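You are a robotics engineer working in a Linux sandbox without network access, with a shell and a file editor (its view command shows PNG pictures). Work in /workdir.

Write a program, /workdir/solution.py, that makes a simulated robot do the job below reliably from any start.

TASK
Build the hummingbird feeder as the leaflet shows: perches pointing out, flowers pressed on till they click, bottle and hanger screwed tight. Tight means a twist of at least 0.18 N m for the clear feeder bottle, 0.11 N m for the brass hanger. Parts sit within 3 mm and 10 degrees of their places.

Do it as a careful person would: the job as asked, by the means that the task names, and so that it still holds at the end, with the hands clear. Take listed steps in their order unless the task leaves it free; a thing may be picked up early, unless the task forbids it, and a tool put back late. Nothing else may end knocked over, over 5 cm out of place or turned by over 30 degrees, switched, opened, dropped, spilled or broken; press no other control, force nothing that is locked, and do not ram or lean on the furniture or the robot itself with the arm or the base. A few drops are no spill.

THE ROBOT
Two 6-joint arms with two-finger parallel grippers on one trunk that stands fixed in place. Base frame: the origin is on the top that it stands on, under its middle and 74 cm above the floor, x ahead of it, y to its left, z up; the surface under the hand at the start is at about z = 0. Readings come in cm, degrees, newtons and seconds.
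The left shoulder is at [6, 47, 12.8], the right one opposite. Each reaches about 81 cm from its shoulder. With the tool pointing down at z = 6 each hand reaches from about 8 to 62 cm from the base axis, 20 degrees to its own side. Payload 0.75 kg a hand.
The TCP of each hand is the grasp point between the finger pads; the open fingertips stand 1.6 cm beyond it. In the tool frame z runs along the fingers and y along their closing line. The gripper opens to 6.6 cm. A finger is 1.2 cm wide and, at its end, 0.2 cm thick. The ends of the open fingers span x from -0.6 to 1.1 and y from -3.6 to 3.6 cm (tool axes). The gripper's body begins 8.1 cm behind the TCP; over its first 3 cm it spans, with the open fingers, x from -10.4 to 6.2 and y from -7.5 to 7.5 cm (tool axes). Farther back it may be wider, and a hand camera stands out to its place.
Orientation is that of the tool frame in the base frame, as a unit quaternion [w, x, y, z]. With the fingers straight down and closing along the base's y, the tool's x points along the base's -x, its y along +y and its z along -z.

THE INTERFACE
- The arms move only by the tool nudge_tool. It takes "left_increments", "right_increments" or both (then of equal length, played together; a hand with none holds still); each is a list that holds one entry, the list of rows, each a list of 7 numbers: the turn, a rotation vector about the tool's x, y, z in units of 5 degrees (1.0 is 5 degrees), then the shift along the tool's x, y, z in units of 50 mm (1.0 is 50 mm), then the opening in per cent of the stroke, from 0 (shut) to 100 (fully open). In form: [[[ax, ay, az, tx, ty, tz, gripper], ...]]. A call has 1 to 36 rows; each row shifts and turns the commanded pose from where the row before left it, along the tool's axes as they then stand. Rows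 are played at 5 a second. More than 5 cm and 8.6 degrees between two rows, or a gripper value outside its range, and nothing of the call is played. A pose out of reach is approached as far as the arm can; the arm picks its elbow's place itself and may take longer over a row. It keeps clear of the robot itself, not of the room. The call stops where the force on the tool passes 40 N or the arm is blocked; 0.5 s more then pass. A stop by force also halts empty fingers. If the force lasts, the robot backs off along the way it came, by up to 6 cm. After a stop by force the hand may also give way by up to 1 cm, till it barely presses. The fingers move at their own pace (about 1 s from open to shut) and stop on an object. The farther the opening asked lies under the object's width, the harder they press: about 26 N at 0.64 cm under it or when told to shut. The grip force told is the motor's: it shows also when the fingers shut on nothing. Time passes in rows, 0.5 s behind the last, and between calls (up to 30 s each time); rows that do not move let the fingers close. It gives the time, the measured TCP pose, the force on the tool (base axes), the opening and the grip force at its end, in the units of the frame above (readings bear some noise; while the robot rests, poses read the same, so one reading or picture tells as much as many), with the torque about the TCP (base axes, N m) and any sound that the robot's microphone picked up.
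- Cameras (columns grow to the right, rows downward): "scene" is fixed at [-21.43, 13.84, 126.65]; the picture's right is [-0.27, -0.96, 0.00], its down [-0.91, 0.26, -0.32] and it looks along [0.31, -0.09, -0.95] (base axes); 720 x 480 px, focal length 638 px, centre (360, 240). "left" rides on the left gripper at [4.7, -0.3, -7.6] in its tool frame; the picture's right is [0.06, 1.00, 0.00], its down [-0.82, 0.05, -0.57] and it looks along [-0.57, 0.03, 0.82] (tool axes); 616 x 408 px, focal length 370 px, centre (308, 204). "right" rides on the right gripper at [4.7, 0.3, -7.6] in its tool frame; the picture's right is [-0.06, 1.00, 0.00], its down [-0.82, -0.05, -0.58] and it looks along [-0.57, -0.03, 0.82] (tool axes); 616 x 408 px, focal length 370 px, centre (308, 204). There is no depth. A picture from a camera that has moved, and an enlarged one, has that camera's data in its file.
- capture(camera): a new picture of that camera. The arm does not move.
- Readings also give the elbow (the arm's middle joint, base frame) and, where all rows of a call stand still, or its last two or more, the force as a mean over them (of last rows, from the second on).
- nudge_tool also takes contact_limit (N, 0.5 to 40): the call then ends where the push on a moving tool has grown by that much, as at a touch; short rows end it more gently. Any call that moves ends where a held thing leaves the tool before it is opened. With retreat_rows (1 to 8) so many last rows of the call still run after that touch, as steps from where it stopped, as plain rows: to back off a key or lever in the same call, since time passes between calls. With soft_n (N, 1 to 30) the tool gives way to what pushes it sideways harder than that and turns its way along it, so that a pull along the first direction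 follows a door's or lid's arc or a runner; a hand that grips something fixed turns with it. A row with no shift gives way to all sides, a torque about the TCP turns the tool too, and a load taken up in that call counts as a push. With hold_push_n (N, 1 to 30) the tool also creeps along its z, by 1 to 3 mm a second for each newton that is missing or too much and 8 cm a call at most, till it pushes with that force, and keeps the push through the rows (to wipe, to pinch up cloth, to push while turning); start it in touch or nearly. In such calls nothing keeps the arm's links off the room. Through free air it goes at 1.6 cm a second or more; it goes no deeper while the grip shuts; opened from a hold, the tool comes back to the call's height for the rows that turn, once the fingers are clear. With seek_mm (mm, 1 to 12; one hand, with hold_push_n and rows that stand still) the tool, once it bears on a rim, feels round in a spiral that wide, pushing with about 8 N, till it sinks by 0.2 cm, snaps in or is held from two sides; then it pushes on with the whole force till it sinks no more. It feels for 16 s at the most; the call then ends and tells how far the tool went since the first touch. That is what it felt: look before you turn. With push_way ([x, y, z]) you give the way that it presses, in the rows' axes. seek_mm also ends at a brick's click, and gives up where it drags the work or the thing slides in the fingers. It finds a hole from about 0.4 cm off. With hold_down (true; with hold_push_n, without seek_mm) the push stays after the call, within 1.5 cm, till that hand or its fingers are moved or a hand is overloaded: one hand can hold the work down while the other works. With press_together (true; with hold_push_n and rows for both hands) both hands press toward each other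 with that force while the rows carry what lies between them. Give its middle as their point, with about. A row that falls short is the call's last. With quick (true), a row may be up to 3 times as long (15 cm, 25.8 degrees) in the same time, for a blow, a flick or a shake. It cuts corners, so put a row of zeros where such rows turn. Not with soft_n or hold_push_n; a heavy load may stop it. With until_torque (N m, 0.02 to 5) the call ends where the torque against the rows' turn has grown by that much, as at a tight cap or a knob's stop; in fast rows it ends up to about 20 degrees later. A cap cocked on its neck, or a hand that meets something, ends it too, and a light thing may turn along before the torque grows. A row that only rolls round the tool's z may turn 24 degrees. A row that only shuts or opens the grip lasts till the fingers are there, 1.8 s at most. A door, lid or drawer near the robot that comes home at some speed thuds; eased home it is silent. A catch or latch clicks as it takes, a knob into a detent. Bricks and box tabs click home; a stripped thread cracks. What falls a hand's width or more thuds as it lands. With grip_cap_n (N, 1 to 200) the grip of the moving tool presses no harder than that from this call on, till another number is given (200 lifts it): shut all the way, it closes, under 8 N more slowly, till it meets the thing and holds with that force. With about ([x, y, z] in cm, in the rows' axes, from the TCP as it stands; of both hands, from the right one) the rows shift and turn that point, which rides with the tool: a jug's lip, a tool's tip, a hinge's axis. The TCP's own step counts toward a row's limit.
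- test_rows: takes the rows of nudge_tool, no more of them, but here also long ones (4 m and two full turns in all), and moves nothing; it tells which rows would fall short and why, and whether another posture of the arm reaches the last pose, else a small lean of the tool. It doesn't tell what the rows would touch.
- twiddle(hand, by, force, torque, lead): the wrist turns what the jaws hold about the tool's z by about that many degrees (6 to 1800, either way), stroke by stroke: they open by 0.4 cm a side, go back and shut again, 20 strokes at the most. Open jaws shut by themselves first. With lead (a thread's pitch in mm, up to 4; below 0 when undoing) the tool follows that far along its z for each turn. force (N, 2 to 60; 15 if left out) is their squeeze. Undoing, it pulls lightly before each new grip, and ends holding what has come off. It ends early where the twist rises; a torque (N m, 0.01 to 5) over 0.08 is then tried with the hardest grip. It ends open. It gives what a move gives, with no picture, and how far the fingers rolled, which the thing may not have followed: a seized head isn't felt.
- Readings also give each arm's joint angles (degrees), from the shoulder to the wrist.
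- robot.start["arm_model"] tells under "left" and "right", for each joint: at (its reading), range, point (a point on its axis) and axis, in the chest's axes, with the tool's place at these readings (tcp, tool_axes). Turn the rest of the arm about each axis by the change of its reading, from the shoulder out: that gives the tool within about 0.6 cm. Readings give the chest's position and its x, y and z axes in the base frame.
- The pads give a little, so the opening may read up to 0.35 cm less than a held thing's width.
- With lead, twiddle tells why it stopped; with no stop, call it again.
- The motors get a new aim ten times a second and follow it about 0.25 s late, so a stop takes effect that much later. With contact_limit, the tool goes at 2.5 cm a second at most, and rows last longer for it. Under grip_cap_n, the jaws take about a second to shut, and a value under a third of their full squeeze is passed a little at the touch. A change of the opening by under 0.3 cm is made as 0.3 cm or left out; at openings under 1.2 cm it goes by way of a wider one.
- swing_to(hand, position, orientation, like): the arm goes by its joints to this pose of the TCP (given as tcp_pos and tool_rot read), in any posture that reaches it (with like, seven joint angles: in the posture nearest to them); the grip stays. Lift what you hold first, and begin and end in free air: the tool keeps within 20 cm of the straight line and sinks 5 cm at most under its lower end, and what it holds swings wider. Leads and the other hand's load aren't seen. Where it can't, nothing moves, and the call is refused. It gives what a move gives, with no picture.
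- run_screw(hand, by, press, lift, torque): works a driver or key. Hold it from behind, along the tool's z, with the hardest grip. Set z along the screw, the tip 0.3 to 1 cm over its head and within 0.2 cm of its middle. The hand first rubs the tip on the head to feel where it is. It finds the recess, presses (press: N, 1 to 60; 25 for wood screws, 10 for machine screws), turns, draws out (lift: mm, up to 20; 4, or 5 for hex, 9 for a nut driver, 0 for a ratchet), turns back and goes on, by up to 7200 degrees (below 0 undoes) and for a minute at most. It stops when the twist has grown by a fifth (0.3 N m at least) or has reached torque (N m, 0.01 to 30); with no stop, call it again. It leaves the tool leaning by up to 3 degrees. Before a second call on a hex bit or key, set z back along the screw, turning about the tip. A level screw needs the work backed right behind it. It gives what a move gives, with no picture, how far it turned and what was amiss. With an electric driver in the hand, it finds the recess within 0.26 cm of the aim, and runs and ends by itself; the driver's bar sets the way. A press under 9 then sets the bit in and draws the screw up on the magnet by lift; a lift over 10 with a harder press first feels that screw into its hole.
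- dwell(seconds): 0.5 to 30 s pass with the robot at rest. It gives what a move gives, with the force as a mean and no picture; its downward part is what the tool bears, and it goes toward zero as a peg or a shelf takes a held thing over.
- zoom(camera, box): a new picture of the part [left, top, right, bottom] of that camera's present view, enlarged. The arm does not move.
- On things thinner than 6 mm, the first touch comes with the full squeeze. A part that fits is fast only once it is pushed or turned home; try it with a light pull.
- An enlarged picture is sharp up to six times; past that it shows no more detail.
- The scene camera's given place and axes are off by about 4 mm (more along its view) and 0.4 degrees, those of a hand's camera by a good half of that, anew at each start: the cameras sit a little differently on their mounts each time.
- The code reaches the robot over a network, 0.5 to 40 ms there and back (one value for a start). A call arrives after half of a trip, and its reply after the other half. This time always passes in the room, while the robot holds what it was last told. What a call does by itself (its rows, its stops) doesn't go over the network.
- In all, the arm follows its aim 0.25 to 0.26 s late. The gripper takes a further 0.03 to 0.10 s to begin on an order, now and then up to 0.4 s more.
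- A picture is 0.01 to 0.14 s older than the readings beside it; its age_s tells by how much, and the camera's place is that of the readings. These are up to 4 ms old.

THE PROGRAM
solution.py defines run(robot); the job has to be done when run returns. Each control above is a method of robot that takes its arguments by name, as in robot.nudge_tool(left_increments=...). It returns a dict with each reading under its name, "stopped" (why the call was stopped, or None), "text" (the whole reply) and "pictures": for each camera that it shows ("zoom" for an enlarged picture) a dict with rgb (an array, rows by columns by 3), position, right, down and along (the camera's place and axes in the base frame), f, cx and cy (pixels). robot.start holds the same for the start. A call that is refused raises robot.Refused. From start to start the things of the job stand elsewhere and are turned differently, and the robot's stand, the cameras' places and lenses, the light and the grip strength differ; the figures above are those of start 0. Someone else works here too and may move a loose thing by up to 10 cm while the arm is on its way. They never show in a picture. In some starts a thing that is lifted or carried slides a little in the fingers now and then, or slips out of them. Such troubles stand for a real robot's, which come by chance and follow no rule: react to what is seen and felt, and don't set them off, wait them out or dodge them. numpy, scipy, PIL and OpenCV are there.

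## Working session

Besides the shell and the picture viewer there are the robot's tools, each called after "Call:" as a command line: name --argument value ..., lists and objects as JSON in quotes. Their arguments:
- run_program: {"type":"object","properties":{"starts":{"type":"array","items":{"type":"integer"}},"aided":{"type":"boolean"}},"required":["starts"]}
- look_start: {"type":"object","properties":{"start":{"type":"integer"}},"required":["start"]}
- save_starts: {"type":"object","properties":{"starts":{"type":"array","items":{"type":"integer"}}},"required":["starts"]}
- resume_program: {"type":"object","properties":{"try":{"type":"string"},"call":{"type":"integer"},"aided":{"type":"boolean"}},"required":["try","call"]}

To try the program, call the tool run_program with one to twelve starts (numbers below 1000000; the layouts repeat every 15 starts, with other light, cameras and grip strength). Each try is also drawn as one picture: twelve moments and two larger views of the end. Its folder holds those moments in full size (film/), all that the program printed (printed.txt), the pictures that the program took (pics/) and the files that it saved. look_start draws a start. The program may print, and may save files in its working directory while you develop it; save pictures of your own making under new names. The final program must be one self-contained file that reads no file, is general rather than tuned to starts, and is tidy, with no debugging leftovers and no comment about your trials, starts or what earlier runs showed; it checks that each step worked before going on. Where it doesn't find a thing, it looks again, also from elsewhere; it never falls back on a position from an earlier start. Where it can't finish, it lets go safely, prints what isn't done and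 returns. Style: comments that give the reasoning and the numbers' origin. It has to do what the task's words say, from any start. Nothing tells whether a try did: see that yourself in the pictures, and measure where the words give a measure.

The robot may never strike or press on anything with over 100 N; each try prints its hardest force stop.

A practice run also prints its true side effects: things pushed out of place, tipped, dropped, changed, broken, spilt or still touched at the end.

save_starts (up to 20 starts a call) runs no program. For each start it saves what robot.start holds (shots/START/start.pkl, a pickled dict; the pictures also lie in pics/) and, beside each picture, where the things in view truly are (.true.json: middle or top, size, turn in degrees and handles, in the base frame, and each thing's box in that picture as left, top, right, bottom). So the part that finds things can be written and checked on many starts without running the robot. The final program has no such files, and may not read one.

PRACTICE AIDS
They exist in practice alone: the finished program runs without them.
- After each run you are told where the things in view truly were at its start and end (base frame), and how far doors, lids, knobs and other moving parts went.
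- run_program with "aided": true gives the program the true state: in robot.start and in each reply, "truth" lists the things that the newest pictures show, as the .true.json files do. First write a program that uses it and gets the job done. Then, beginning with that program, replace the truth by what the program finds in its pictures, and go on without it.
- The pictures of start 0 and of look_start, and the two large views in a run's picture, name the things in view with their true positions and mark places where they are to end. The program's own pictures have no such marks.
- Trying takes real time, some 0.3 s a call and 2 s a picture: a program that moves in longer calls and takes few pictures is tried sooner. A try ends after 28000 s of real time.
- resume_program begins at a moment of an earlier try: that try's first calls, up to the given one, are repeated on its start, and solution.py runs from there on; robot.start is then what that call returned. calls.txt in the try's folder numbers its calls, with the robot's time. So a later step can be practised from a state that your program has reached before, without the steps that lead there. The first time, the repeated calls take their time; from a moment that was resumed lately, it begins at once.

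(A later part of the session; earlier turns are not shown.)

```bash
cd /workdir; wc -l src/*.py; ls runs | tail -20
```

```text
   79 src/a_geom.py
  261 src/b_vision.py
  107 src/c_parts.py
  219 src/d_arm.py
   25 src/e_calib.py
  156 src/f_room.py
  188 src/g_find.py
  448 src/h_hands.py
  335 src/i_job.py
 1818 total
034_start28
034_start43
035_start13
035_start28
036_start13
037_start13
038_start13
038_start43
039_start13
039_start28
040_start28
040_start3
041_start112
041_start113
041_start114
041_start115
041_start116
041_start117
041_start118
041_start119
```

```bash
cd /workdir; cat src/i_job.py
```

```text
# ----------------------------------------------------------------------------
# The job, in the leaflet's order.
# ----------------------------------------------------------------------------

# By how much the twist has to rise (N m: the task's figure and three times the reading's
# scatter), the push (N) that keeps the feeder from turning on the table meanwhile, and
# the turns after which the thread is surely run down.
SCREWS = dict(bottle=(0.25, 20, 3), hanger=(0.17, 15, 4))


class Builder(Worker):
    def __init__(self, robot):
        super().__init__(robot)
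        self.running, self.snug = [], 0  # of the present screw: twists while it ran; strokes since it sat down

    def seat_efforts(self, arm, kind, grip, base):
        """For each free seat, the effort and the pose of its handiest turn."""
        points, posts, out = hand_points(GRIPS[kind].release), self.room.posts(base=base), []
        for seat in self.room.free_seats(kind):
            # With the camera over the base's middle, a picture shows the part and its seat together.
            outward = seat[:3, 3] * (1, 1, 0) / max(norm(seat[:2, 3]), 1)
            above = raised(base, 2.3 * (kind == "gasket"))  # that one is let go over the neck
            out.append(min(((self.effort(arm, above @ turned @ grip, points, posts, 52.5)
                             + 1.5 * (norm(outward) - turned[:3, 0] @ outward), turned)
                            for turned in turns_of(kind, seat)), key=lambda option: option[0]))
        return out

    def choose(self, kind):
        """The easiest arm, part, grip and seat; or None, after making the base or a part handier."""
        room, points, takes, plans = self.room, hand_points(GRIPS[kind].opening), [], []
        things = [thing for thing in room.loose if thing.kind == kind]
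        for arm, (rank, pitch) in product(self.arms, enumerate(GRIPS[kind].pitches)):
            grip = grip_pose(kind, pitch)
            effort, thing, frame = min(((self.effort(arm, frame @ grip, points, room.posts(thing)), thing, frame)
                                        for thing in things for frame in turns_of(kind, thing.frame)),
                                       key=lambda option: option[0])
            if effort < np.inf:
                takes.append((effort + 0.6 * rank, arm, grip))
                plans += [(takes[-1][0] + more + 2 * (arm is not self.busy), arm, thing, frame, grip, seat)
                          for more, seat in self.seat_efforts(arm, kind, grip, room.base.frame) if more < np.inf]
        if plans:
            _, arm, thing, thing.frame, grip, seat = min(plans, key=lambda plan: plan[0])
            return arm, thing, grip, seat
        if takes and len(SEATS[kind][0]) > 1:
            _, arm, grip = min(takes, key=lambda take: take[0])
            here = flat(room.base.frame)
            gains = {turn: sum(1 / (3 + effort) for effort, _ in
                               self.seat_efforts(arm, kind, grip, here @ upright(0, 0, 0, turn * DEG))) * (1 - abs(turn) / 900)
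                     for turn in range(-150, 151, 15)}
            if max(gains.values()) > 0:
                return self.shift_base(here @ upright(0, 0, 0, max(gains, key=gains.get) * DEG))
        return self.shift(things[0], self.nearest(room.base.frame[:3, 3]))

    def see_both(self, arm, seat):
        """One picture of the held part and the base. Returns how far (cm) the part is beside its seat."""
        view = arm.look()
        place = self.see_load(arm, view)
        if not self.see_base(view):
            raise Trouble("the base is no longer where it was")
        return norm(offset(self.room.base.frame @ seat, place)[:2])

    def enter(self, arm, seat, grip):
        """Lines the held part up by sight and starts it over its peg. Returns the hand's pose at the seat."""
        def goal(place):
            return flat(self.room.base.frame, self.room.base.frame[2, 3]) @ place @ inv(arm.load.frame)

        kind = arm.load.kind
        entry = SEATS[kind][1] - seat[2, 3]
        self.travel(arm, raised(goal(seat), entry + 2.5))
        self.see_both(arm, seat)
        entry += max(-0.2 * (kind == "gasket"), sinking(kind, inv(arm.load.frame)) - 0.2)  # fingertips above the neck
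        slide = offset(inv(grip), arm.load.frame)
        if norm(slide[:2]) > (0.25 if kind in SCREWS else 0.6) or norm(slide[3:5]) > (3 if kind in SCREWS else 12) * DEG:
            raise Trouble(f"the {kind} has slid in the fingers")
        # The picture tells least along the camera's line of sight, so later tries aim beside it.
        for aside in ((0, 0), (0, 0), (0.1, 0), (-0.1, 0), (0, 0.1), (0, -0.1)):
            aimed = seat @ pose((*aside, 0))
            # The parts go on with 0.13 cm of error and no more; the arm repeats to about 0.06 cm.
            for allowed in (0.07, 0.09, 0.11, 0.13):
                if not arm.approach(raised(goal(aimed), entry + 0.25), 0.06):
                    raise Trouble(f"the {kind} met something above its seat")
                if self.see_both(arm, aimed) < allowed:
                    break
            if kind == "gasket":  # a finger is in its hole; let go, it drops on
                return None
            home = arm.goal.copy()
            home[2, 3] = goal(aimed)[2, 3]
            # Half a centimetre on, a part that has missed bears about 10 N and lags behind.
            # One that lags less stands on the tip's slope, and slides on with a little more.
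            for push in (0, 4):
                if not arm.lean(push, raised(home, entry - 0.55)) or arm.hand[2, 3] - arm.goal[2, 3] > 0.48:
                    break
                if arm.hand[2, 3] - arm.goal[2, 3] < 0.2:
                    return home
            arm.relax()
            self.move(arm, raised(arm.hand, 1.2), pace=1)
            self.see_both(arm, seat)
        raise Trouble(f"the {kind} will not go on")

    def press(self, arm):
        """Presses a flower till it clicks: at about 12 N; past 20 N it slides in the fingers."""
        pushes = [10, 15, 20]
        while not any(either.clicked for either in self.arms):
            if not pushes:
                raise Trouble("the flower did not click")
            arm.lean(pushes.pop(0))

    def stroke(self, arm, thing):
        """Turns a screw in by steps, as far as the wrist goes. True once it is tight.

        The push lends the feeder the friction on the table that bears the twist. Under a
        light one it spins before the thread comes to harm, so those steps can be long.
        The twist is read off the last joint's spring, to 0.02 N m. It holds that joint's
        friction too, so only the rise above its value in the running thread counts.
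        """
        wanted, push, turns = SCREWS[thing.kind]
        self.snug = self.snug or int(len(self.running) > 18 * turns)
        angle, limit, push = (4 * DEG, wanted, min(push + 3 * (self.snug - 1), 26)) if self.snug else (20 * DEG, 0.07, 6)
        arm.lean(push)
        rises = [0.0]
        while len(rises) <= 20 and arm.joints[5] - angle > arm.range[0, 5] + 3 * DEG:
            if not arm.roll(angle) or not self.holds(arm):
                raise Trouble(f"the {thing.kind} can't be turned")
            thing.frame = upright(0, 0, thing.frame[2, 3], yaw_of(inv(self.room.base.frame) @ arm.hand @ arm.load.frame))
            twist, known = STIFFNESS[5] * wrap(arm.joints - arm.inverse(arm.aim))[5], self.running
            rises.append(twist - (min(np.median(known[-15:]), np.median(known[:8]) + 0.06) if len(known) > 4 else 0.16))
            if min(rises[-2:]) > limit or rises[-1] > limit + 0.05:
                self.snug += 1
                return self.snug > 1
            self.running += [] if self.snug else [twist]
        # A twist that stays up means that the feeder spun; one that is gone, a false alarm.
        self.snug = self.snug + 1 if self.snug and np.median(rises[-5:]) > 0.06 else 0
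        return False

    def fetch(self, kind):
        """Brings a part and starts it over its peg. Returns the arm, or None if it only made ready."""
        room = self.room
        if not any(thing.kind == kind for thing in room.loose):
            count = room.count(kind)
            self.search(kind, room.base.frame[:3, 3])
            if room.count(kind) == count:
                raise Trouble(f"no {kind} is to be found")
            return None
        for thing in room.loose:
            if thing.astray:
                return self.shift(thing, self.nearest(room.base.frame[:3, 3]))
        plan = self.choose(kind)
        if plan is None:
            return None
        arm, thing, grip, seat = plan
        self.take(arm, thing, grip)
        self.see_load(arm, arm.look())
        self.running, self.snug = [], 0
        for either in self.arms:
            either.clicked = False
        home = self.enter(arm, seat, grip)
        if kind in ("perch", "flower", "cup"):
            self.slide_home(arm, home)
        room.built.append(Thing(kind, seat))
        return arm

    def slide_home(self, arm, home):
        """Slides a part down its peg. A flower stops up to 0.3 cm short, on its catch."""
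        for push in (4, 9):
            if arm.lean(push, home, pace=0.5) and arm.hand[2, 3] - home[2, 3] < 0.4:
                return
        raise Trouble(f"the {arm.load.kind} sticks on its way down")

    def see_seated(self, view, thing):
        """Fits a built-in part. Returns its pose on the base, or None if it is not on its seat."""
        room, kind = self.room, thing.kind
        if not self.see_base(view):
            raise Trouble("the base is no longer where it was")
        others = [("base", room.base.frame), *((other.kind, room.base.frame @ other.frame) for other in room.built
                                               if other is not thing and other.kind != "gasket")]
        fit = locate(view, kind, room.base.frame @ thing.frame, (0.1, 0.1, 0.3, 1, 1, 10 if LOOKS[kind].period else 0.01),
                     others, LOOKS[kind].fits)
        seen = inv(room.base.frame) @ fit.place
        # A part on its peg is seen within 0.12 cm of it. The hanger's thin, shiny ring shows poorly.
        good = fit.quality > (0.4 if kind == "hanger" else 0.5) and norm((seen - thing.frame)[:2, 3]) < 0.18
        return seen if good else None

    def take_again(self, thing):
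        """Grips a part anew that is on its seat but not yet home. Returns the arm."""
        room, kind = self.room, thing.kind
        points, posts = hand_points(GRIPS[kind].release), room.posts(thing)
        ways = []
        for arm, seat, (rank, pitch) in product(self.arms, turns_of(kind, thing.frame), enumerate(GRIPS[kind].pitches)):
            grip = grip_pose(kind, pitch)
            tool = room.base.frame @ seat @ grip
            # A screw is taken with the wrist wound back, but short of its stop, for a long stroke.
            wound = wrap(arm.inverse(tool)[5] + 20 * DEG) * (kind in SCREWS)
            ways.append((self.effort(arm, tool, points, posts) + rank - wound + 3 * (arm is not self.busy), arm, seat, grip))
        _, arm, seat, grip = min(ways, key=lambda way: way[0])
        thing.frame, arm.opening = seat, GRIPS[kind].release
        self.travel(arm, backed(room.base.frame @ seat @ grip, 5))
        seen = self.see_seated(arm.look(), thing)
        if seen is None:
            room.built.remove(thing)
            raise Trouble(f"the {kind} is not on its seat")
        frame = room.base.frame @ upright(*seat[:2, 3], seen[2, 3], yaw_of(seen))
        self.move(arm, raised(frame @ grip, 2.2))
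        arm.approach(frame @ grip, 0.1, 3)
        self.close(arm, kind, frame, grip)
        if kind not in SCREWS:
            self.slide_home(arm, room.base.frame @ seat @ grip)
        return arm

    def tamp(self, thing):
        """Pushes a cocked gasket down, fingertips astride the neck, across the way that they stood last."""
        room, arm, thing.tries = self.room, self.busy, thing.tries + 1
        if thing.tries > 3:
            room.built.remove(thing)
            raise Trouble("the gasket will not lie flat")
        arm.opening = 2.45  # the neck is 2.2 wide, the ring's hole 2.4
        points, posts, across = hand_points(arm.opening), room.posts(thing), yaw_of(arm.hand) + 80 * DEG
        tips = [hand_pose((0, 0, DECK_Z + 0.45), yaw) @ pose((-0.33, 0, -1.62)) for yaw in np.arange(24) * 15 * DEG]
        tip = min(tips, key=lambda tip: self.effort(arm, room.base.frame @ tip, points, posts)
                  + 3 * abs(wrap(yaw_of(room.base.frame @ tip) - across, np.pi)))
        self.travel(arm, raised(room.base.frame @ tip, 6))
        if not self.see_base(arm.look()):
            raise Trouble("the base is no longer where it was")
        self.move(arm, raised(room.base.frame @ tip, 3.5))
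        if not arm.approach(raised(room.base.frame @ tip, 2.3), 0.08, 3):
            raise Trouble("the hand met something above the gasket")
        arm.lean(3, room.base.frame @ tip)
        arm.relax()
        self.move(arm, raised(arm.hand, 6), pace=2)
        return arm

    def add(self, kind):
        """Builds in one part, or goes on with one, and checks by sight that it is down on its seat."""
        room = self.room
        if room.built and not room.built[-1].fast:
            arm = (self.tamp if kind == "gasket" else self.take_again)(room.built[-1])
        else:
            arm = self.fetch(kind)
        if arm is None:
            return
        thing = room.built[-1]
        if kind == "flower":
            self.press(arm)
        done = kind not in SCREWS or self.stroke(arm, thing)
        if arm.load:
            self.let_go(arm)
        seen = self.see_seated(arm.look(), thing)
        if seen is None and kind != "gasket":
            raise Trouble(f"the {kind} is not seen on its seat")
        if kind in SCREWS:
            thing.frame = upright(0, 0, thing.frame[2, 3], yaw_of(seen))
        # The task allows 0.3 cm; a picture tells the height to about 0.1 cm.
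        thing.fast = done and seen is not None and (kind in (*SCREWS, "flower") or seen[2, 3] - thing.frame[2, 3] < 0.2)

    def recover(self, counts):
        """Gets the hand clear and empty after a trouble, and looks for what has gone missing since."""
        arm, room = self.busy, self.room
        if arm is None:
            return
        seated = bool(room.built) and not room.built[-1].fast
        arm.relax()
        if self.holds(arm, anyhow=True) and not seated:
            arm.go(raised(arm.hand, 3), pace=1.5)
            with suppress(Trouble):
                self.refind_base()
            self.lay_aside(arm)
        near = arm.hand[:3, 3]
        arm.grip(GRIPS[arm.load.kind].release if arm.load else arm.opening)
        arm.load = None
        arm.go(backed(arm.hand, 5), pace=2)
        self.refind_base()
        for kind in PARTS:
            if room.count(kind) < counts[kind]:
                self.search(kind, near)

    def missing(self, kind):
        return len(SEATS[kind][0]) - sum(thing.kind == kind and thing.fast for thing in self.room.built)

    def prepare(self, kinds):
        """Makes room for the arm on whose side these parts lie."""
        places = [thing.frame[:3, 3] for thing in self.room.loose if thing.kind in kinds]
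        self.make_room(self.nearest(np.mean(places or [self.room.base.frame[:3, 3]], axis=0)))

    def attempt(self, action, *arguments):
        """Runs a step. After a trouble it clears up and returns False."""
        counts = {kind: self.room.count(kind) for kind in PARTS}
        for again in range(4):
            try:
                self.tried = None
                action(*arguments)
                return not again
            except Trouble as trouble:
                print(f"Trouble: {trouble}.")
                self.mishaps += [self.tried] if self.tried else []
                action, arguments = self.recover, (counts,)
        raise Trouble("the hand can't get clear")

    def build(self):
        try:
            self.get_bearings()
        except Trouble as trouble:
            print(f"Trouble: {trouble}.")
            self.get_bearings(aside=5)
        for kind in SEATS:
            if kind in ("perch", "gasket"):
                any(self.attempt(self.prepare, PARTS[:2] if kind == "perch" else PARTS[2:]) for _ in range(3))
            troubles = 0
            for _ in range(30):
                if self.missing(kind) and troubles < 12:
                    troubles += not self.attempt(self.add, kind)
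            if self.missing(kind):
                raise Trouble(f"the {kind} could not be built in")

    def withdraw(self):
        """Sets down what the hand still holds, straight below it, and parks the arm."""
        arm = self.busy
        if arm is None:
            return
        if self.holds(arm, anyhow=True):
            arm.go(raised(arm.hand, -(arm.hand @ arm.load.frame)[2, 3]), pace=0.4, contact_limit=20)
        if arm.load:
            self.let_go(arm)
        self.park(arm)


def run(robot):
    builder = Builder(robot)
    for stage in (builder.build, builder.withdraw):
        try:
            stage()
        except Exception as trouble:  # whatever it was, the hand must not stay in the work
            print(f"Stopped: {trouble!r}")
    left = [f"{builder.missing(kind)} x {kind}" for kind in SEATS if builder.missing(kind)]
    print(f"Not built in: {', '.join(left)}." if left else "The feeder is built.")
```

```bash
cd /workdir; cat src/h_hands.py
```

```text
# ----------------------------------------------------------------------------
# Getting about, getting to know the table, and taking and leaving things.
# ----------------------------------------------------------------------------

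Grip = namedtuple("Grip", "on_part on_pad opening width release pitches")

# Where the pads close, on the part and as (x, z) in the tool; the opening before the
# grip, in it and after it; and the hand's pitches (degrees), the best first.
# What is screwed in lies on the tool's axis, so that the last joint alone turns it.
# The rubber ring is taken by its wall, so that it stays round.
GRIPS = dict(base=Grip((0, 0, 3.2), (0.3, 1.0), 4.0, 2.11, 3.6, (0,)),
             perch=Grip((0, 0, 1.2), (0.3, 1.14), 3.6, 1.52, 2.8, (10, 20, 0, -10, 30, -20)),
             flower=Grip((0.27, 0, 1.45), (0.1, 0.75), 4.4, 2.45, 3.8, (0, 10, -10, 20, 30)),
             gasket=Grip((0, 1.53, 0.2), (0.33, 1.28), 1.6, 0.65, 1.3, (0, 10, -10)),
             bottle=Grip((0, 0, 10), (0, 0.42), STROKE, 5.45, STROKE, (0,)),
             cup=Grip((0, 0, 1.5), (0.2, 0.82), STROKE, 5.15, STROKE, (0, 10, -10, 20)),
             hanger=Grip((0, 0, 0.9), (0, 1.17), 4.0, 2.25, 4.0, (0,)))
FEEDER_R = 11.1  # to the ends of the perches' bars


def grip_pose(kind, pitch, yaw=0.0):
    """The tool's pose in a part's axes."""
    point, (pad_x, pad_z) = GRIPS[kind][:2]
    return upright(0, 0, 0, yaw) @ hand_pose(point, 0, pitch * DEG) @ pose((-pad_x, 0, -pad_z))


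def any_grips(kind, frame):
    """Grips with level jaws for a part that lies any way up, each with how ill it fits; the best first.

    Near the mast or a turret the hand has to lean far out, even if the jaws then meet the part askew.
    """
    (point, (pad_x, pad_z)), square, grips = GRIPS[kind][:2], dict(perch=90, flower=36).get(kind, 0.1) * DEG, []
    for yaw, pitch in product(np.arange(0, 360, 6) * DEG, np.r_[0, 15, -15, np.arange(30, 55, 8), -np.arange(30, 55, 8)] * DEG):
        grip = inv(frame) @ hand_pose((0, 0, 0), yaw_of(frame) + yaw, pitch)
        turn, askew = np.arctan2(-grip[0, 1], grip[1, 1]), np.arcsin(abs(grip[2, 1]))
        grip[:3, 3] = rot(turn * EZ) @ point - grip[:3, :3] @ (pad_x, 0, pad_z)
        grips.append(((np.arccos(-np.clip(grip[2, 2], -1, 1)) + 1.25 * abs(wrap(turn, square)) + 3 * askew) / (10 * DEG), grip))
    return sorted(grips, key=lambda option: option[0])


def sinking(kind, tool):
    """By how much a hand at a part has to rise for its fingertips to stay off the table."""
    return 0.06 - apply(tool, hand_points(GRIPS[kind].opening)[:, :3])[:, 2].min()


def standing(kind, grip):
    """The pose, over the origin, in which a part held so is as upright as the hand's body allows."""
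    for angle in sorted(range(-180, 180, 2), key=abs):
        frame = pose(axes=rot(angle * DEG * grip[:3, 1]))
        frame[2, 3] = max(-lowest(kind, frame), sinking(kind, frame @ grip))
        tool = frame @ grip
        if -tool[2, 2] > np.cos(56 * DEG) and apply(tool, BODY)[:, 2].min() > 1:
            return frame
    raise Trouble(f"the {kind} can't be stood up")


def turns_of(kind, frame):
    """The poses in which a part looks the same; twelve for a round one."""
    period = LOOKS[kind].period or 30 * DEG
    return [frame @ upright(0, 0, 0, k * period) for k in range(round(2 * np.pi / period))]


class Worker:
    def __init__(self, robot):
        self.arms, self.room, self.busy = [Arm(robot, side) for side in ("left", "right")], Room(), None
        self.tried, self.mishaps = None, []  # the last (arm, pose) gone to, and those where trouble followed

    def nearest(self, point):
        return min(self.arms, key=lambda arm: norm(point - arm.shoulder))

    def move(self, arm, *stops, **options):
        if not arm.go(*stops, **options):
            raise Trouble(f"the {arm.side} arm was stopped: {arm.reply['stopped'] or 'out of reach'}")

    def travel(self, arm, goal):
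        """Takes a hand to a pose by a free way. One arm works at a time; the other is parked."""
        if self.busy not in (None, arm):
            self.park(self.busy)
        self.busy, self.tried, stops = arm, (arm, goal), self.room.route(arm, goal)
        if stops is None:
            raise Trouble(f"there is no free way for the {arm.side} arm")
        self.move(arm, *stops)

    def park(self, arm):
        self.travel(arm, hand_pose((30, 47 * arm.sign, 30), 0))
        self.busy = None

    def effort(self, arm, tool, points, posts, limit=56):
        """How awkward a pose is (inf: not to be had): stretched, cramped, or with the wrist wound up."""
        reach = norm((tool[:3, 3] - arm.length * tool[:3, 2] - arm.shoulder)[:2])
        way = (tool, raised(tool, 2), backed(tool, 3), backed(tool, 5))
        if reach > limit or any(self.room.clearance(arm, one, points, posts) < 0 for one in way):
            return np.inf
        body = self.room.clearance(arm, tool, points[:len(BODY)], posts)
        failed = sum(one is arm and norm((other - tool)[:2, 3]) < 3 and norm(offset(other, tool)[3:]) < 8 * DEG
                     for one, other in self.mishaps)
        return (0.3 * max(0, reach - 44) + max(0, 2 - body) + (arm.inverse(tool)[5] / np.pi) ** 2
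                + (0, 1.5, 5, np.inf)[min(failed, 3)])

    def view_of(self, point, distance, arm=None, yaws=np.arange(12) * 30 * DEG, pitch=15, roll=0):
        """A picture from this far, with the point in its upper half, which the fingers leave free."""
        options, posts = [], self.room.posts()
        for one in [arm] if arm else [one for one in self.arms if one.load] or self.arms:
            one.opening = one.opening if one.load else STROKE
            points = hand_points(max(one.opening, one.width), one.load)
            sight = np.array([-0.3, 0.42, 0.86] if one.load else [-0.33, 0, 0.94])  # past the load, if any
            for yaw, farther in product(yaws, (0, 5, 10)):
                tool = hand_pose((0, 0, 0), yaw, pitch * DEG) @ pose(axes=rot((roll * DEG, 0, 0)))
                tool[:3, 3] = point - apply(tool, one.mount[:3, 3] + (distance + farther) * sight)
                if self.room.clearance(one, tool, points, posts) > 1:
                    turn = abs(one.inverse(tool)[5] - one.joints[5])
                    options.append((self.effort(one, tool, points, posts) + turn + farther / 2 + 2 * (one is not self.busy),
                                    one, tool))
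        for effort, one, tool in sorted(options, key=lambda option: option[0])[:3]:
            if effort < np.inf and self.room.route(one, tool):
                self.travel(one, tool)
                return one.look()
        return None

    def overview(self, aside=0):
        """Pictures of the whole table, with the fingertips above the leaflet's top at 26.5 cm."""
        self.busy = None
        for arm in self.arms:
            arm.opening = STROKE
            self.move(arm, raised(arm.hand, max(0, 29 - arm.hand[2, 3])), hand_pose((30, 47 * arm.sign, 30), 0))
        views = []
        for arm in self.arms:
            for x, y, yaw, pitch in ((30, 32, -100, 10), (24, 18, -160, 10), (12, 16, -60, 15),
                                     (26, 14, -15, 5), (32, 20, 50, 10), (16, 8, 95, 15)):
                self.move(arm, hand_pose((x + aside, y * arm.sign, 29.5), (yaw - 3 * aside) * arm.sign * DEG, pitch * DEG),
                          pace=4.2)
                views.append(arm.look())
            self.move(arm, hand_pose((30, 47 * arm.sign, 30), 0), pace=4.2)
            balance([view for view in views if view.arm is arm])
        return views

    def get_bearings(self, aside=0):
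        """Calibrates both arms on the base, first from high up, then from near; finds all things."""
        room, views, sightings = self.room, self.overview(aside), []

        def note(view, spread):
            fits = [locate(view, "base", frame, spread, turns=3, reaches=(16, 12, 8, 5, 3, 2.5, 2.5))
                    for frame in candidates([view], "base")[:2] if shown(view, "base", frame) > 0.6]
            for fit in sorted(fits, key=lambda fit: -fit.quality)[:1]:
                if fit.quality > 0.5:
                    room.base = room.base or Thing("base", flat(fit.place))
                    same = min(turns_of("base", fit.place), key=lambda frame: norm(offset(frame, room.base.frame)[3:]))
                    sightings.append((view.arm, view.joints, locate(view, "base", same, spread, reaches=(3, 2.5))))

        room.base = None
        for view in views:
            note(view, (2, 2, 2, 5, 5, 8))  # the hands truly lie up to 6 degrees off their readings
        if len(sightings) < 2:
            raise Trouble("the feeder's base is not to be seen")
        room.base.frame = calibrate(sightings, room.base.frame)[0]
        room.leaflet = find_leaflet(views)
        self.take_stock(views)
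        for arm in self.arms:
            bearing = np.arctan2(*(room.base.frame[:3, 3] - arm.shoulder)[1::-1])
            for turn, pitch, roll in ((130, 5, -8), (65, 20, 8), (0, -5, 0), (-65, 20, -8), (-130, 5, 8)):
                view = self.view_of(room.base.frame[:3, 3], 21, arm, [bearing + arm.sign * turn * DEG], pitch, roll)
                if view:
                    views.append(view)
                    note(view, (1, 1, 1, 2, 2, 8))
        room.base.frame, misfits = calibrate(sightings, room.base.frame)
        # Six numbers that each miss by one deviation make a misfit of 2.4.
        if any(sum(misfit < 4 for misfit, seen in zip(misfits, sightings) if seen[0] is arm) < 4 for arm in self.arms):
            raise Trouble("the pictures of the base do not agree")
        room.leaflet = find_leaflet(views)
        self.take_stock(views)

    def take_stock(self, views, kinds=PARTS):
        """Puts what the views show in the place of the loose parts that they ought to show."""
        room = self.room
        for kind in kinds:
            built = [room.base.frame @ thing.frame for thing in room.built if thing.kind == kind]
            seen = [frame for frame in find(views, kind) if norm(frame[:2, 3] - room.base.frame[:2, 3]) > 6.5
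                    and all(norm(frame[:2, 3] - other[:2, 3]) > 2 for other in built)]
            unseen = [thing.frame for thing in room.loose if thing.kind == kind and not thing.astray
                      and all(shown(view, kind, thing.frame) < 0.9 for view in views)
                      and all(norm(thing.frame[:2, 3] - frame[:2, 3]) > 2 for frame in seen)]
            room.loose = [thing for thing in room.loose if thing.kind != kind]
            room.loose += [Thing(kind, frame) for frame in (seen + unseen)[:LOOKS[kind].count - len(built)]]
            for frame in seen:
                fit = confirm(views, "rest", flat(frame), [(kind, frame)]) if frame[2, 3] else None
                room.rest = Thing("rest", flat(fit.place)) if fit else room.rest

    def views_of(self, point, distance, pitch):
        """Pictures of a point from as many of three sides as the arms can get to."""
        sides = np.arange(12).reshape(3, 4)[:, :3] * 30 * DEG
        return [view for yaws in sides for view in [self.view_of(point, distance, yaws=yaws, pitch=pitch)] if view]

    def examine(self, kind, point, thing=None):
        """Finds out from near how a part lies at about this point; thing is the part, if it was seen standing."""
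        room, views = self.room, self.views_of(point, 17 + POSTS[kind][:, 3].max(), -10)
        others = room.around(point, thing)
        hub, *_ = *blobs(views, kind, others, np.arange(max(0.4, point[2] - 3), point[2] + 4, 0.4), point, 3.5), point
        frame = find_anyhow(views, kind, hub, others) if views else None
        if frame is None or any(name == kind and norm((other - frame)[:3, 3]) < 1 for name, other in others):
            return
        room.loose = [other for other in room.loose if other is not thing]
        # A gasket that hangs on the neck's chamfer leans by up to 30 degrees, and can be pushed down.
        play, lean = (0.4, 32) if kind == "gasket" else (0.2, 6)
        for seat in room.free_seats(kind):
            miss = offset(room.base.frame @ seat, frame)
            if (norm(miss[:2]) < play and abs(miss[2]) < 2 and tilt_of(frame) < lean * DEG
                    and (kind != "perch" or abs(miss[5]) < 10 * DEG)):
                return room.built.append(Thing(kind, seat))
        foot = RIDGE_Z * (kind == "gasket" and frame[2, 3] > 1)
        stands = tilt_of(frame) < 8 * DEG and abs(frame[2, 3] - foot) < 0.8
        astray = not stands or norm((frame - room.base.frame)[:2, 3]) < FEEDER_R
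        room.loose.append(Thing(kind, flat(frame, foot) if stands else frame, astray))

    def search(self, kind, near):
        """Looks for a missing part round where it was last, then all over the table, then on its seats."""
        room, known = self.room, [thing.frame[:3, 3] for thing in self.room.loose if not thing.astray]
        seats = [(room.base.frame @ seat)[:3, 3] + EZ for seat in room.free_seats(kind)]
        for everywhere in (False, True):
            if everywhere and self.busy:
                self.park(self.busy)
            views = self.overview(aside=len(self.mishaps) % 3 * 3) if everywhere else self.views_of(near * (1, 1, 0), 34, 15)
            self.take_stock(views, [kind])
            for thing in list(room.loose):  # upside down it may look much the same
                if thing.kind == kind and all(norm(thing.frame[:3, 3] - point) > 1 for point in known):
                    self.examine(kind, thing.frame[:3, 3] + EZ, thing)
            leaflet = [] if room.leaflet is None else [("leaflet", room.leaflet)]
            points = blobs(views, kind, room.placed() + leaflet, [1, 2, 3.5, *(seat[2] for seat in seats[:1])],
                           *((20 * EX, 42) if everywhere else (near, 16)))[:3]
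            for point in points + sorted(seats, key=lambda seat: norm(seat - near)) * everywhere:
                if room.count(kind) < LOOKS[kind].count:
                    self.examine(kind, point)
            if room.count(kind) == LOOKS[kind].count:
                return

    def see_base(self, view):
        """Finds the base anew in a picture, near where it was. False if it isn't there.

        The bottle hides much of it; from then on, all that is fixed to it counts too.
        Screwing may spin it, but by then it looks the same every fifth of a turn.
        """
        room, frame = self.room, flat(self.room.base.frame)
        screwed = any(thing.kind == "bottle" for thing in room.built)
        fixed = [thing for thing in room.built if screwed and thing.fast and thing.kind in ("perch", "flower", "bottle")]
        shape = MODEL["base"] + [solid.moved(thing.frame) for thing in fixed for solid in MODEL[thing.kind]]
        for wide in (False, True, False):
            spread, reaches = (0.8, (24, 16, 10, 6, 3)) if wide else (0.2, (8, 5, 3, 2.5))
            fit = locate(view, "base", frame, (spread, spread, 0.08, 0.2, 0.2, 5 if screwed else 7 * spread),
                         [(thing.kind, frame @ thing.frame) for thing in room.built if thing not in fixed],
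                         6 if screwed else 1, reaches, shape)
            if wide:
                frame = flat(fit.place)
            elif fit.quality > 0.55:
                room.base.frame = fit.place
                return True
        return False

    def refind_base(self):
        room = self.room
        for yaws in (np.arange(12) * 30 * DEG, np.arange(6) * 30 * DEG, np.arange(6, 12) * 30 * DEG):
            view, last = self.view_of(room.base.frame[:3, 3], 32, yaws=yaws), room.base.frame
            for frame in [last, *candidates([view], "base")[:2]] if view else ():
                room.base.frame = min(turns_of("base", frame), key=lambda other: norm(offset(other, last)[3:]))
                if self.see_base(view):
                    return
            room.base.frame = last
        raise Trouble("the base is not to be found")

    def take(self, arm, thing, grip):
        """Picks up a loose part with the tool at this pose in the part's axes."""
        kind, room = thing.kind, self.room
        arm.opening = GRIPS[kind].opening
        self.travel(arm, backed(thing.frame @ grip, 5))
        spread = (0.3, 0.3, 0.3, 3, 3, 3) if thing.astray else (0.6, 0.6, 0.08, 0.2, 0.2, 6 if LOOKS[kind].period else 0.01)
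        fit = locate(arm.look(), kind, thing.frame, spread, room.around(thing.frame[:3, 3], thing) if thing.astray else (),
                     reaches=(24, 16, 10, 6, 3, 2.5))
        if fit.quality < (0.4 if thing.astray else 0.55):
            room.loose.remove(thing)
            raise Trouble(f"the {kind} is no longer where it was")
        thing.frame = fit.place if thing.astray else flat(fit.place, fit.place[2, 3])
        goal = thing.frame @ grip
        goal = raised(goal, max(0, sinking(kind, goal)))
        self.move(arm, backed(raised(goal, 1.8), 0.6))
        # The gasket is only 0.4 cm high: a light push makes sure that the fingers are down beside it.
        if not (arm.approach(raised(goal, 0.7), 0.1, 2) and arm.lean(3 * (kind == "gasket"), goal, pace=0.4)):
            raise Trouble(f"the hand met something on its way to the {kind}")
        room.loose.remove(thing)
        self.close(arm, kind, thing.frame, grip)
        self.move(arm, backed(arm.goal, 3), pace=1.5)

    def close(self, arm, kind, frame, grip):
        """Shuts the fingers on a part at this pose. The jaws centre it and square it."""
        arm.taken = inv(grip)
        arm.taken[[0, 2], 3] = (inv(arm.hand) @ frame)[[0, 2], 3]
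        arm.load = Thing(kind, arm.taken)
        arm.grip(0)
        if not self.holds(arm, anyhow=True):
            raise Trouble(f"the fingers missed the {kind}")

    def holds(self, arm, anyhow=False):
        """Whether the fingers stand as wide as their load is; the pads give by up to 0.35 cm."""
        if arm.load is None or arm.opening > 0 or arm.width < 0.25:
            return False
        return anyhow or abs(arm.width - GRIPS[arm.load.kind].width) < 0.35

    def see_load(self, arm, view):
        """Finds how the held part sits in the fingers, and whether it has slid there."""
        kind, eye = arm.load.kind, view.camera @ inv(arm.mount)
        turn, view.load = 1.5 if LOOKS[kind].period else 0.01, []
        fit = locate(view, kind, eye @ arm.taken, (0.1, 0.04, 0.07, 0.7, 1.2, turn), reaches=(10, 6, 3, 2.5))
        slid = locate(view, kind, eye @ arm.taken, (0.4, 0.1, 0.3, 2, 6, turn), reaches=(24, 16, 10, 6, 3, 2.5))
        # A shift along the line of sight hardly shows, so it takes better proof than others.
        if slid.quality > fit.quality + 0.05 + 0.35 * abs(norm(slid.frame[:3, 3]) - norm(fit.frame[:3, 3])):
            fit, arm.taken = slid, inv(eye) @ slid.place
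        if fit.quality < 0.2 or not self.holds(arm):
            raise Trouble(f"the {kind} is not seen in the fingers")
        arm.load.frame, view.load = inv(eye) @ fit.place, [(MODEL[kind], fit.frame)]
        return fit.place

    def let_go(self, arm):
        """Opens the fingers without a load on them, and lifts them clear. Returns the part's pose."""
        load, frame = arm.load, arm.hand @ arm.load.frame
        arm.relax()
        arm.grip(GRIPS[load.kind].release)
        arm.load = None
        self.move(arm, backed(arm.hand, 5), pace=2)
        return frame

    def put_down(self, arm, spot):
        """Stands the held part on a spot. One that can't be turned that far at once is left to tip over there."""
        kind = arm.load.kind
        with suppress(Trouble):
            self.see_load(arm, arm.look())
        if not self.holds(arm, anyhow=True):
            raise Trouble(f"the {kind} has left the fingers")
        grip = inv(arm.load.frame)
        goal = spot @ standing(kind, grip) @ grip
        self.travel(arm, backed(goal, 3))
        self.move(arm, raised(goal, 0.3), pace=1)
        arm.lean(2, goal)
        frame = self.let_go(arm)
        fit = locate(arm.look(), kind, flat(frame), (0.4, 0.4, 0.08, 0.2, 0.2, 6), reaches=(24, 16, 10, 6, 3, 2.5))
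        if fit.quality < 0.6 or tilt_of(frame) > 45 * DEG:
            raise Trouble(f"the {kind} does not stand yet")
        self.room.loose.append(Thing(kind, flat(fit.place)))

    def free_spot(self, kind, near, uses, without=None, lane=()):
        """The handiest place near a point for these (arm, grip), best with 2.5 cm of bare table round the part."""
        points, posts = hand_points(GRIPS[kind].opening), self.room.posts(without)
        feeder = [(*point[:2], FEEDER_R, 3) for point in (self.room.base.frame[:3, 3], *lane)]
        spots = block(np.arange(0, 41, 2), np.arange(-40, 41, 2), [0.5])
        spare = self.room.gaps(spots, np.vstack([posts, feeder])) - radius_of(kind)
        costs = 0.25 * norm((spots - near)[:, :2]) + 6 * np.maximum(0, 2.5 - spare)
        least, best = np.inf, None
        for k, yaw in product([k for k in np.argsort(costs) if spare[k] > 0.5], np.arange(8) * 45 * DEG):
            frame, cost = upright(*spots[k, :2], 0, yaw), costs[k]
            for arm, grip in uses:
                cost += self.effort(arm, frame @ grip, points, posts) if cost < least else 0
            if cost < least:
                least, best = cost, frame
        if best is None:
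            raise Trouble(f"there is no room to put the {kind} down")
        return best

    def lay_aside(self, arm):
        """Puts the held part down where it can be taken again."""
        kind, grip = arm.load.kind, inv(arm.load.frame)
        self.put_down(arm, self.free_spot(kind, arm.hand[:3, 3], [(arm, standing(kind, grip) @ grip)]))

    def shift(self, thing, user, lane=()):
        """Stands a loose part on a free spot where the arm that needs it can take it well."""
        kind, posts = thing.kind, self.room.posts(thing)
        points, least, best = hand_points(GRIPS[kind].opening), np.inf, None
        for (cost, grip), arm in product(any_grips(kind, thing.frame), self.arms):
            cost += self.effort(arm, thing.frame @ grip, points, posts) if cost < least else 0
            if cost < least:
                least, best = cost, (arm, grip)
        if best is None:
            raise Trouble(f"the {kind} is out of reach")
        arm, grip = best
        uses = [(arm, standing(kind, grip) @ grip), (user, grip_pose(kind, GRIPS[kind].pitches[0]))]
        spot = self.free_spot(kind, thing.frame[:3, 3], uses, thing, lane)
        self.take(arm, thing, grip)
        self.put_down(arm, spot)

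    def shift_base(self, goal):
        """Lifts the base by its neck, just off the table, and sets it down at this pose."""
        room, points = self.room, hand_points(GRIPS["base"].opening)
        start = flat(room.base.frame)
        change = np.r_[goal[:2, 3] - start[:2, 3], 0, wrap(yaw_of(goal) - yaw_of(start))]
        way = [upright(*(np.r_[start[:3, 3], yaw_of(start)] + share * change)) for share in np.linspace(0, 1, 9)]
        options, posts = [], room.posts(room.base)
        posts = posts[norm(posts[:, :2] - start[:2, 3]) > FEEDER_R - 0.5]  # what is built in rides along
        for arm, yaw in product(self.arms, np.arange(24) * 15 * DEG):
            tools = [frame @ grip_pose("base", 0, yaw) for frame in way]
            if np.abs(np.diff([arm.inverse(tool)[5] for tool in tools])).max() < np.pi:
                options.append((max(self.effort(arm, tool, points, posts, 58) for tool in tools) + (arm is not self.busy),
                                arm, grip_pose("base", 0, yaw)))
        effort, arm, grip = min(options, key=lambda option: option[0])
        if effort == np.inf:
            raise Trouble("the base can't be taken by its neck")
        arm.opening = GRIPS["base"].opening
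        self.travel(arm, raised(start @ grip, 5))
        if not self.see_base(arm.look()):
            raise Trouble("the base is no longer where it was")
        start = flat(room.base.frame)
        self.move(arm, raised(start @ grip, 2.2))
        arm.approach(start @ grip, 0.15, 2)
        try:
            self.close(arm, "base", start, grip)
            self.move(arm, *(raised(frame @ grip, 0.6) for frame in (start, *way[1:])), pace=2)
            self.move(arm, raised(goal @ grip, 0.05), pace=0.5)
        finally:
            room.base.frame = flat(self.let_go(arm))
        if not self.see_base(arm.look()):
            self.refind_base()

    def make_room(self, arm):
        """Brings the base within easy reach of an arm, with room all round for the perches."""
        room, here = self.room, flat(self.room.base.frame)
        fixed = np.vstack([FIXED, *([(*room.rest.frame[:2, 3], 4.3, 2)] if room.rest else [])])
        loose = [thing for thing in room.loose if thing.kind != "gasket"]

        def lane(spot):
            return np.linspace(here[:3, 3], spot, 6) + EZ / 2

        def spare(spot, posts):
            """The room to spare at the end; on the way there may be as little as there is now."""
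            gaps = room.gaps(lane(spot), posts) - FEEDER_R
            return min(gaps[-1], gaps.min() if gaps.min() < gaps[0] - 0.1 else np.inf)

        def in_way(spot):
            return [thing for thing, posts in zip(loose, own) if spare(spot, posts) < 0.4 * (thing.kind == "bottle")]

        def cost(spot):
            """In the same coin as effort(). Past 50 cm from the shoulder the arm is too weak for screwing."""
            reach, way = norm((spot - arm.shoulder)[:2]), norm(spot - here[:3, 3])
            return (0.5 * max(0, reach - 46) + 3 * max(0, reach - 50.5) + max(0, 1.5 - spare(spot, fixed))
                    + sum(6 if thing.kind == "bottle" else 3 for thing in in_way(spot)) + 0.1 * way + (way > 0))

        own = [posts_of(thing.kind, thing.frame) for thing in loose]
        spots = here[:3, 3] + block(np.arange(-6, 7), np.arange(-14, 15), [0])
        spot = min((spot for spot in spots if spare(spot, fixed) > 0.4), default=here[:3, 3], key=cost)
        for thing in in_way(spot):
            self.shift(thing, self.nearest(thing.frame[:3, 3]), lane(spot))
        if norm(spot - here[:3, 3]) > 0:
            self.shift_base(upright(*spot, yaw_of(here)))
```

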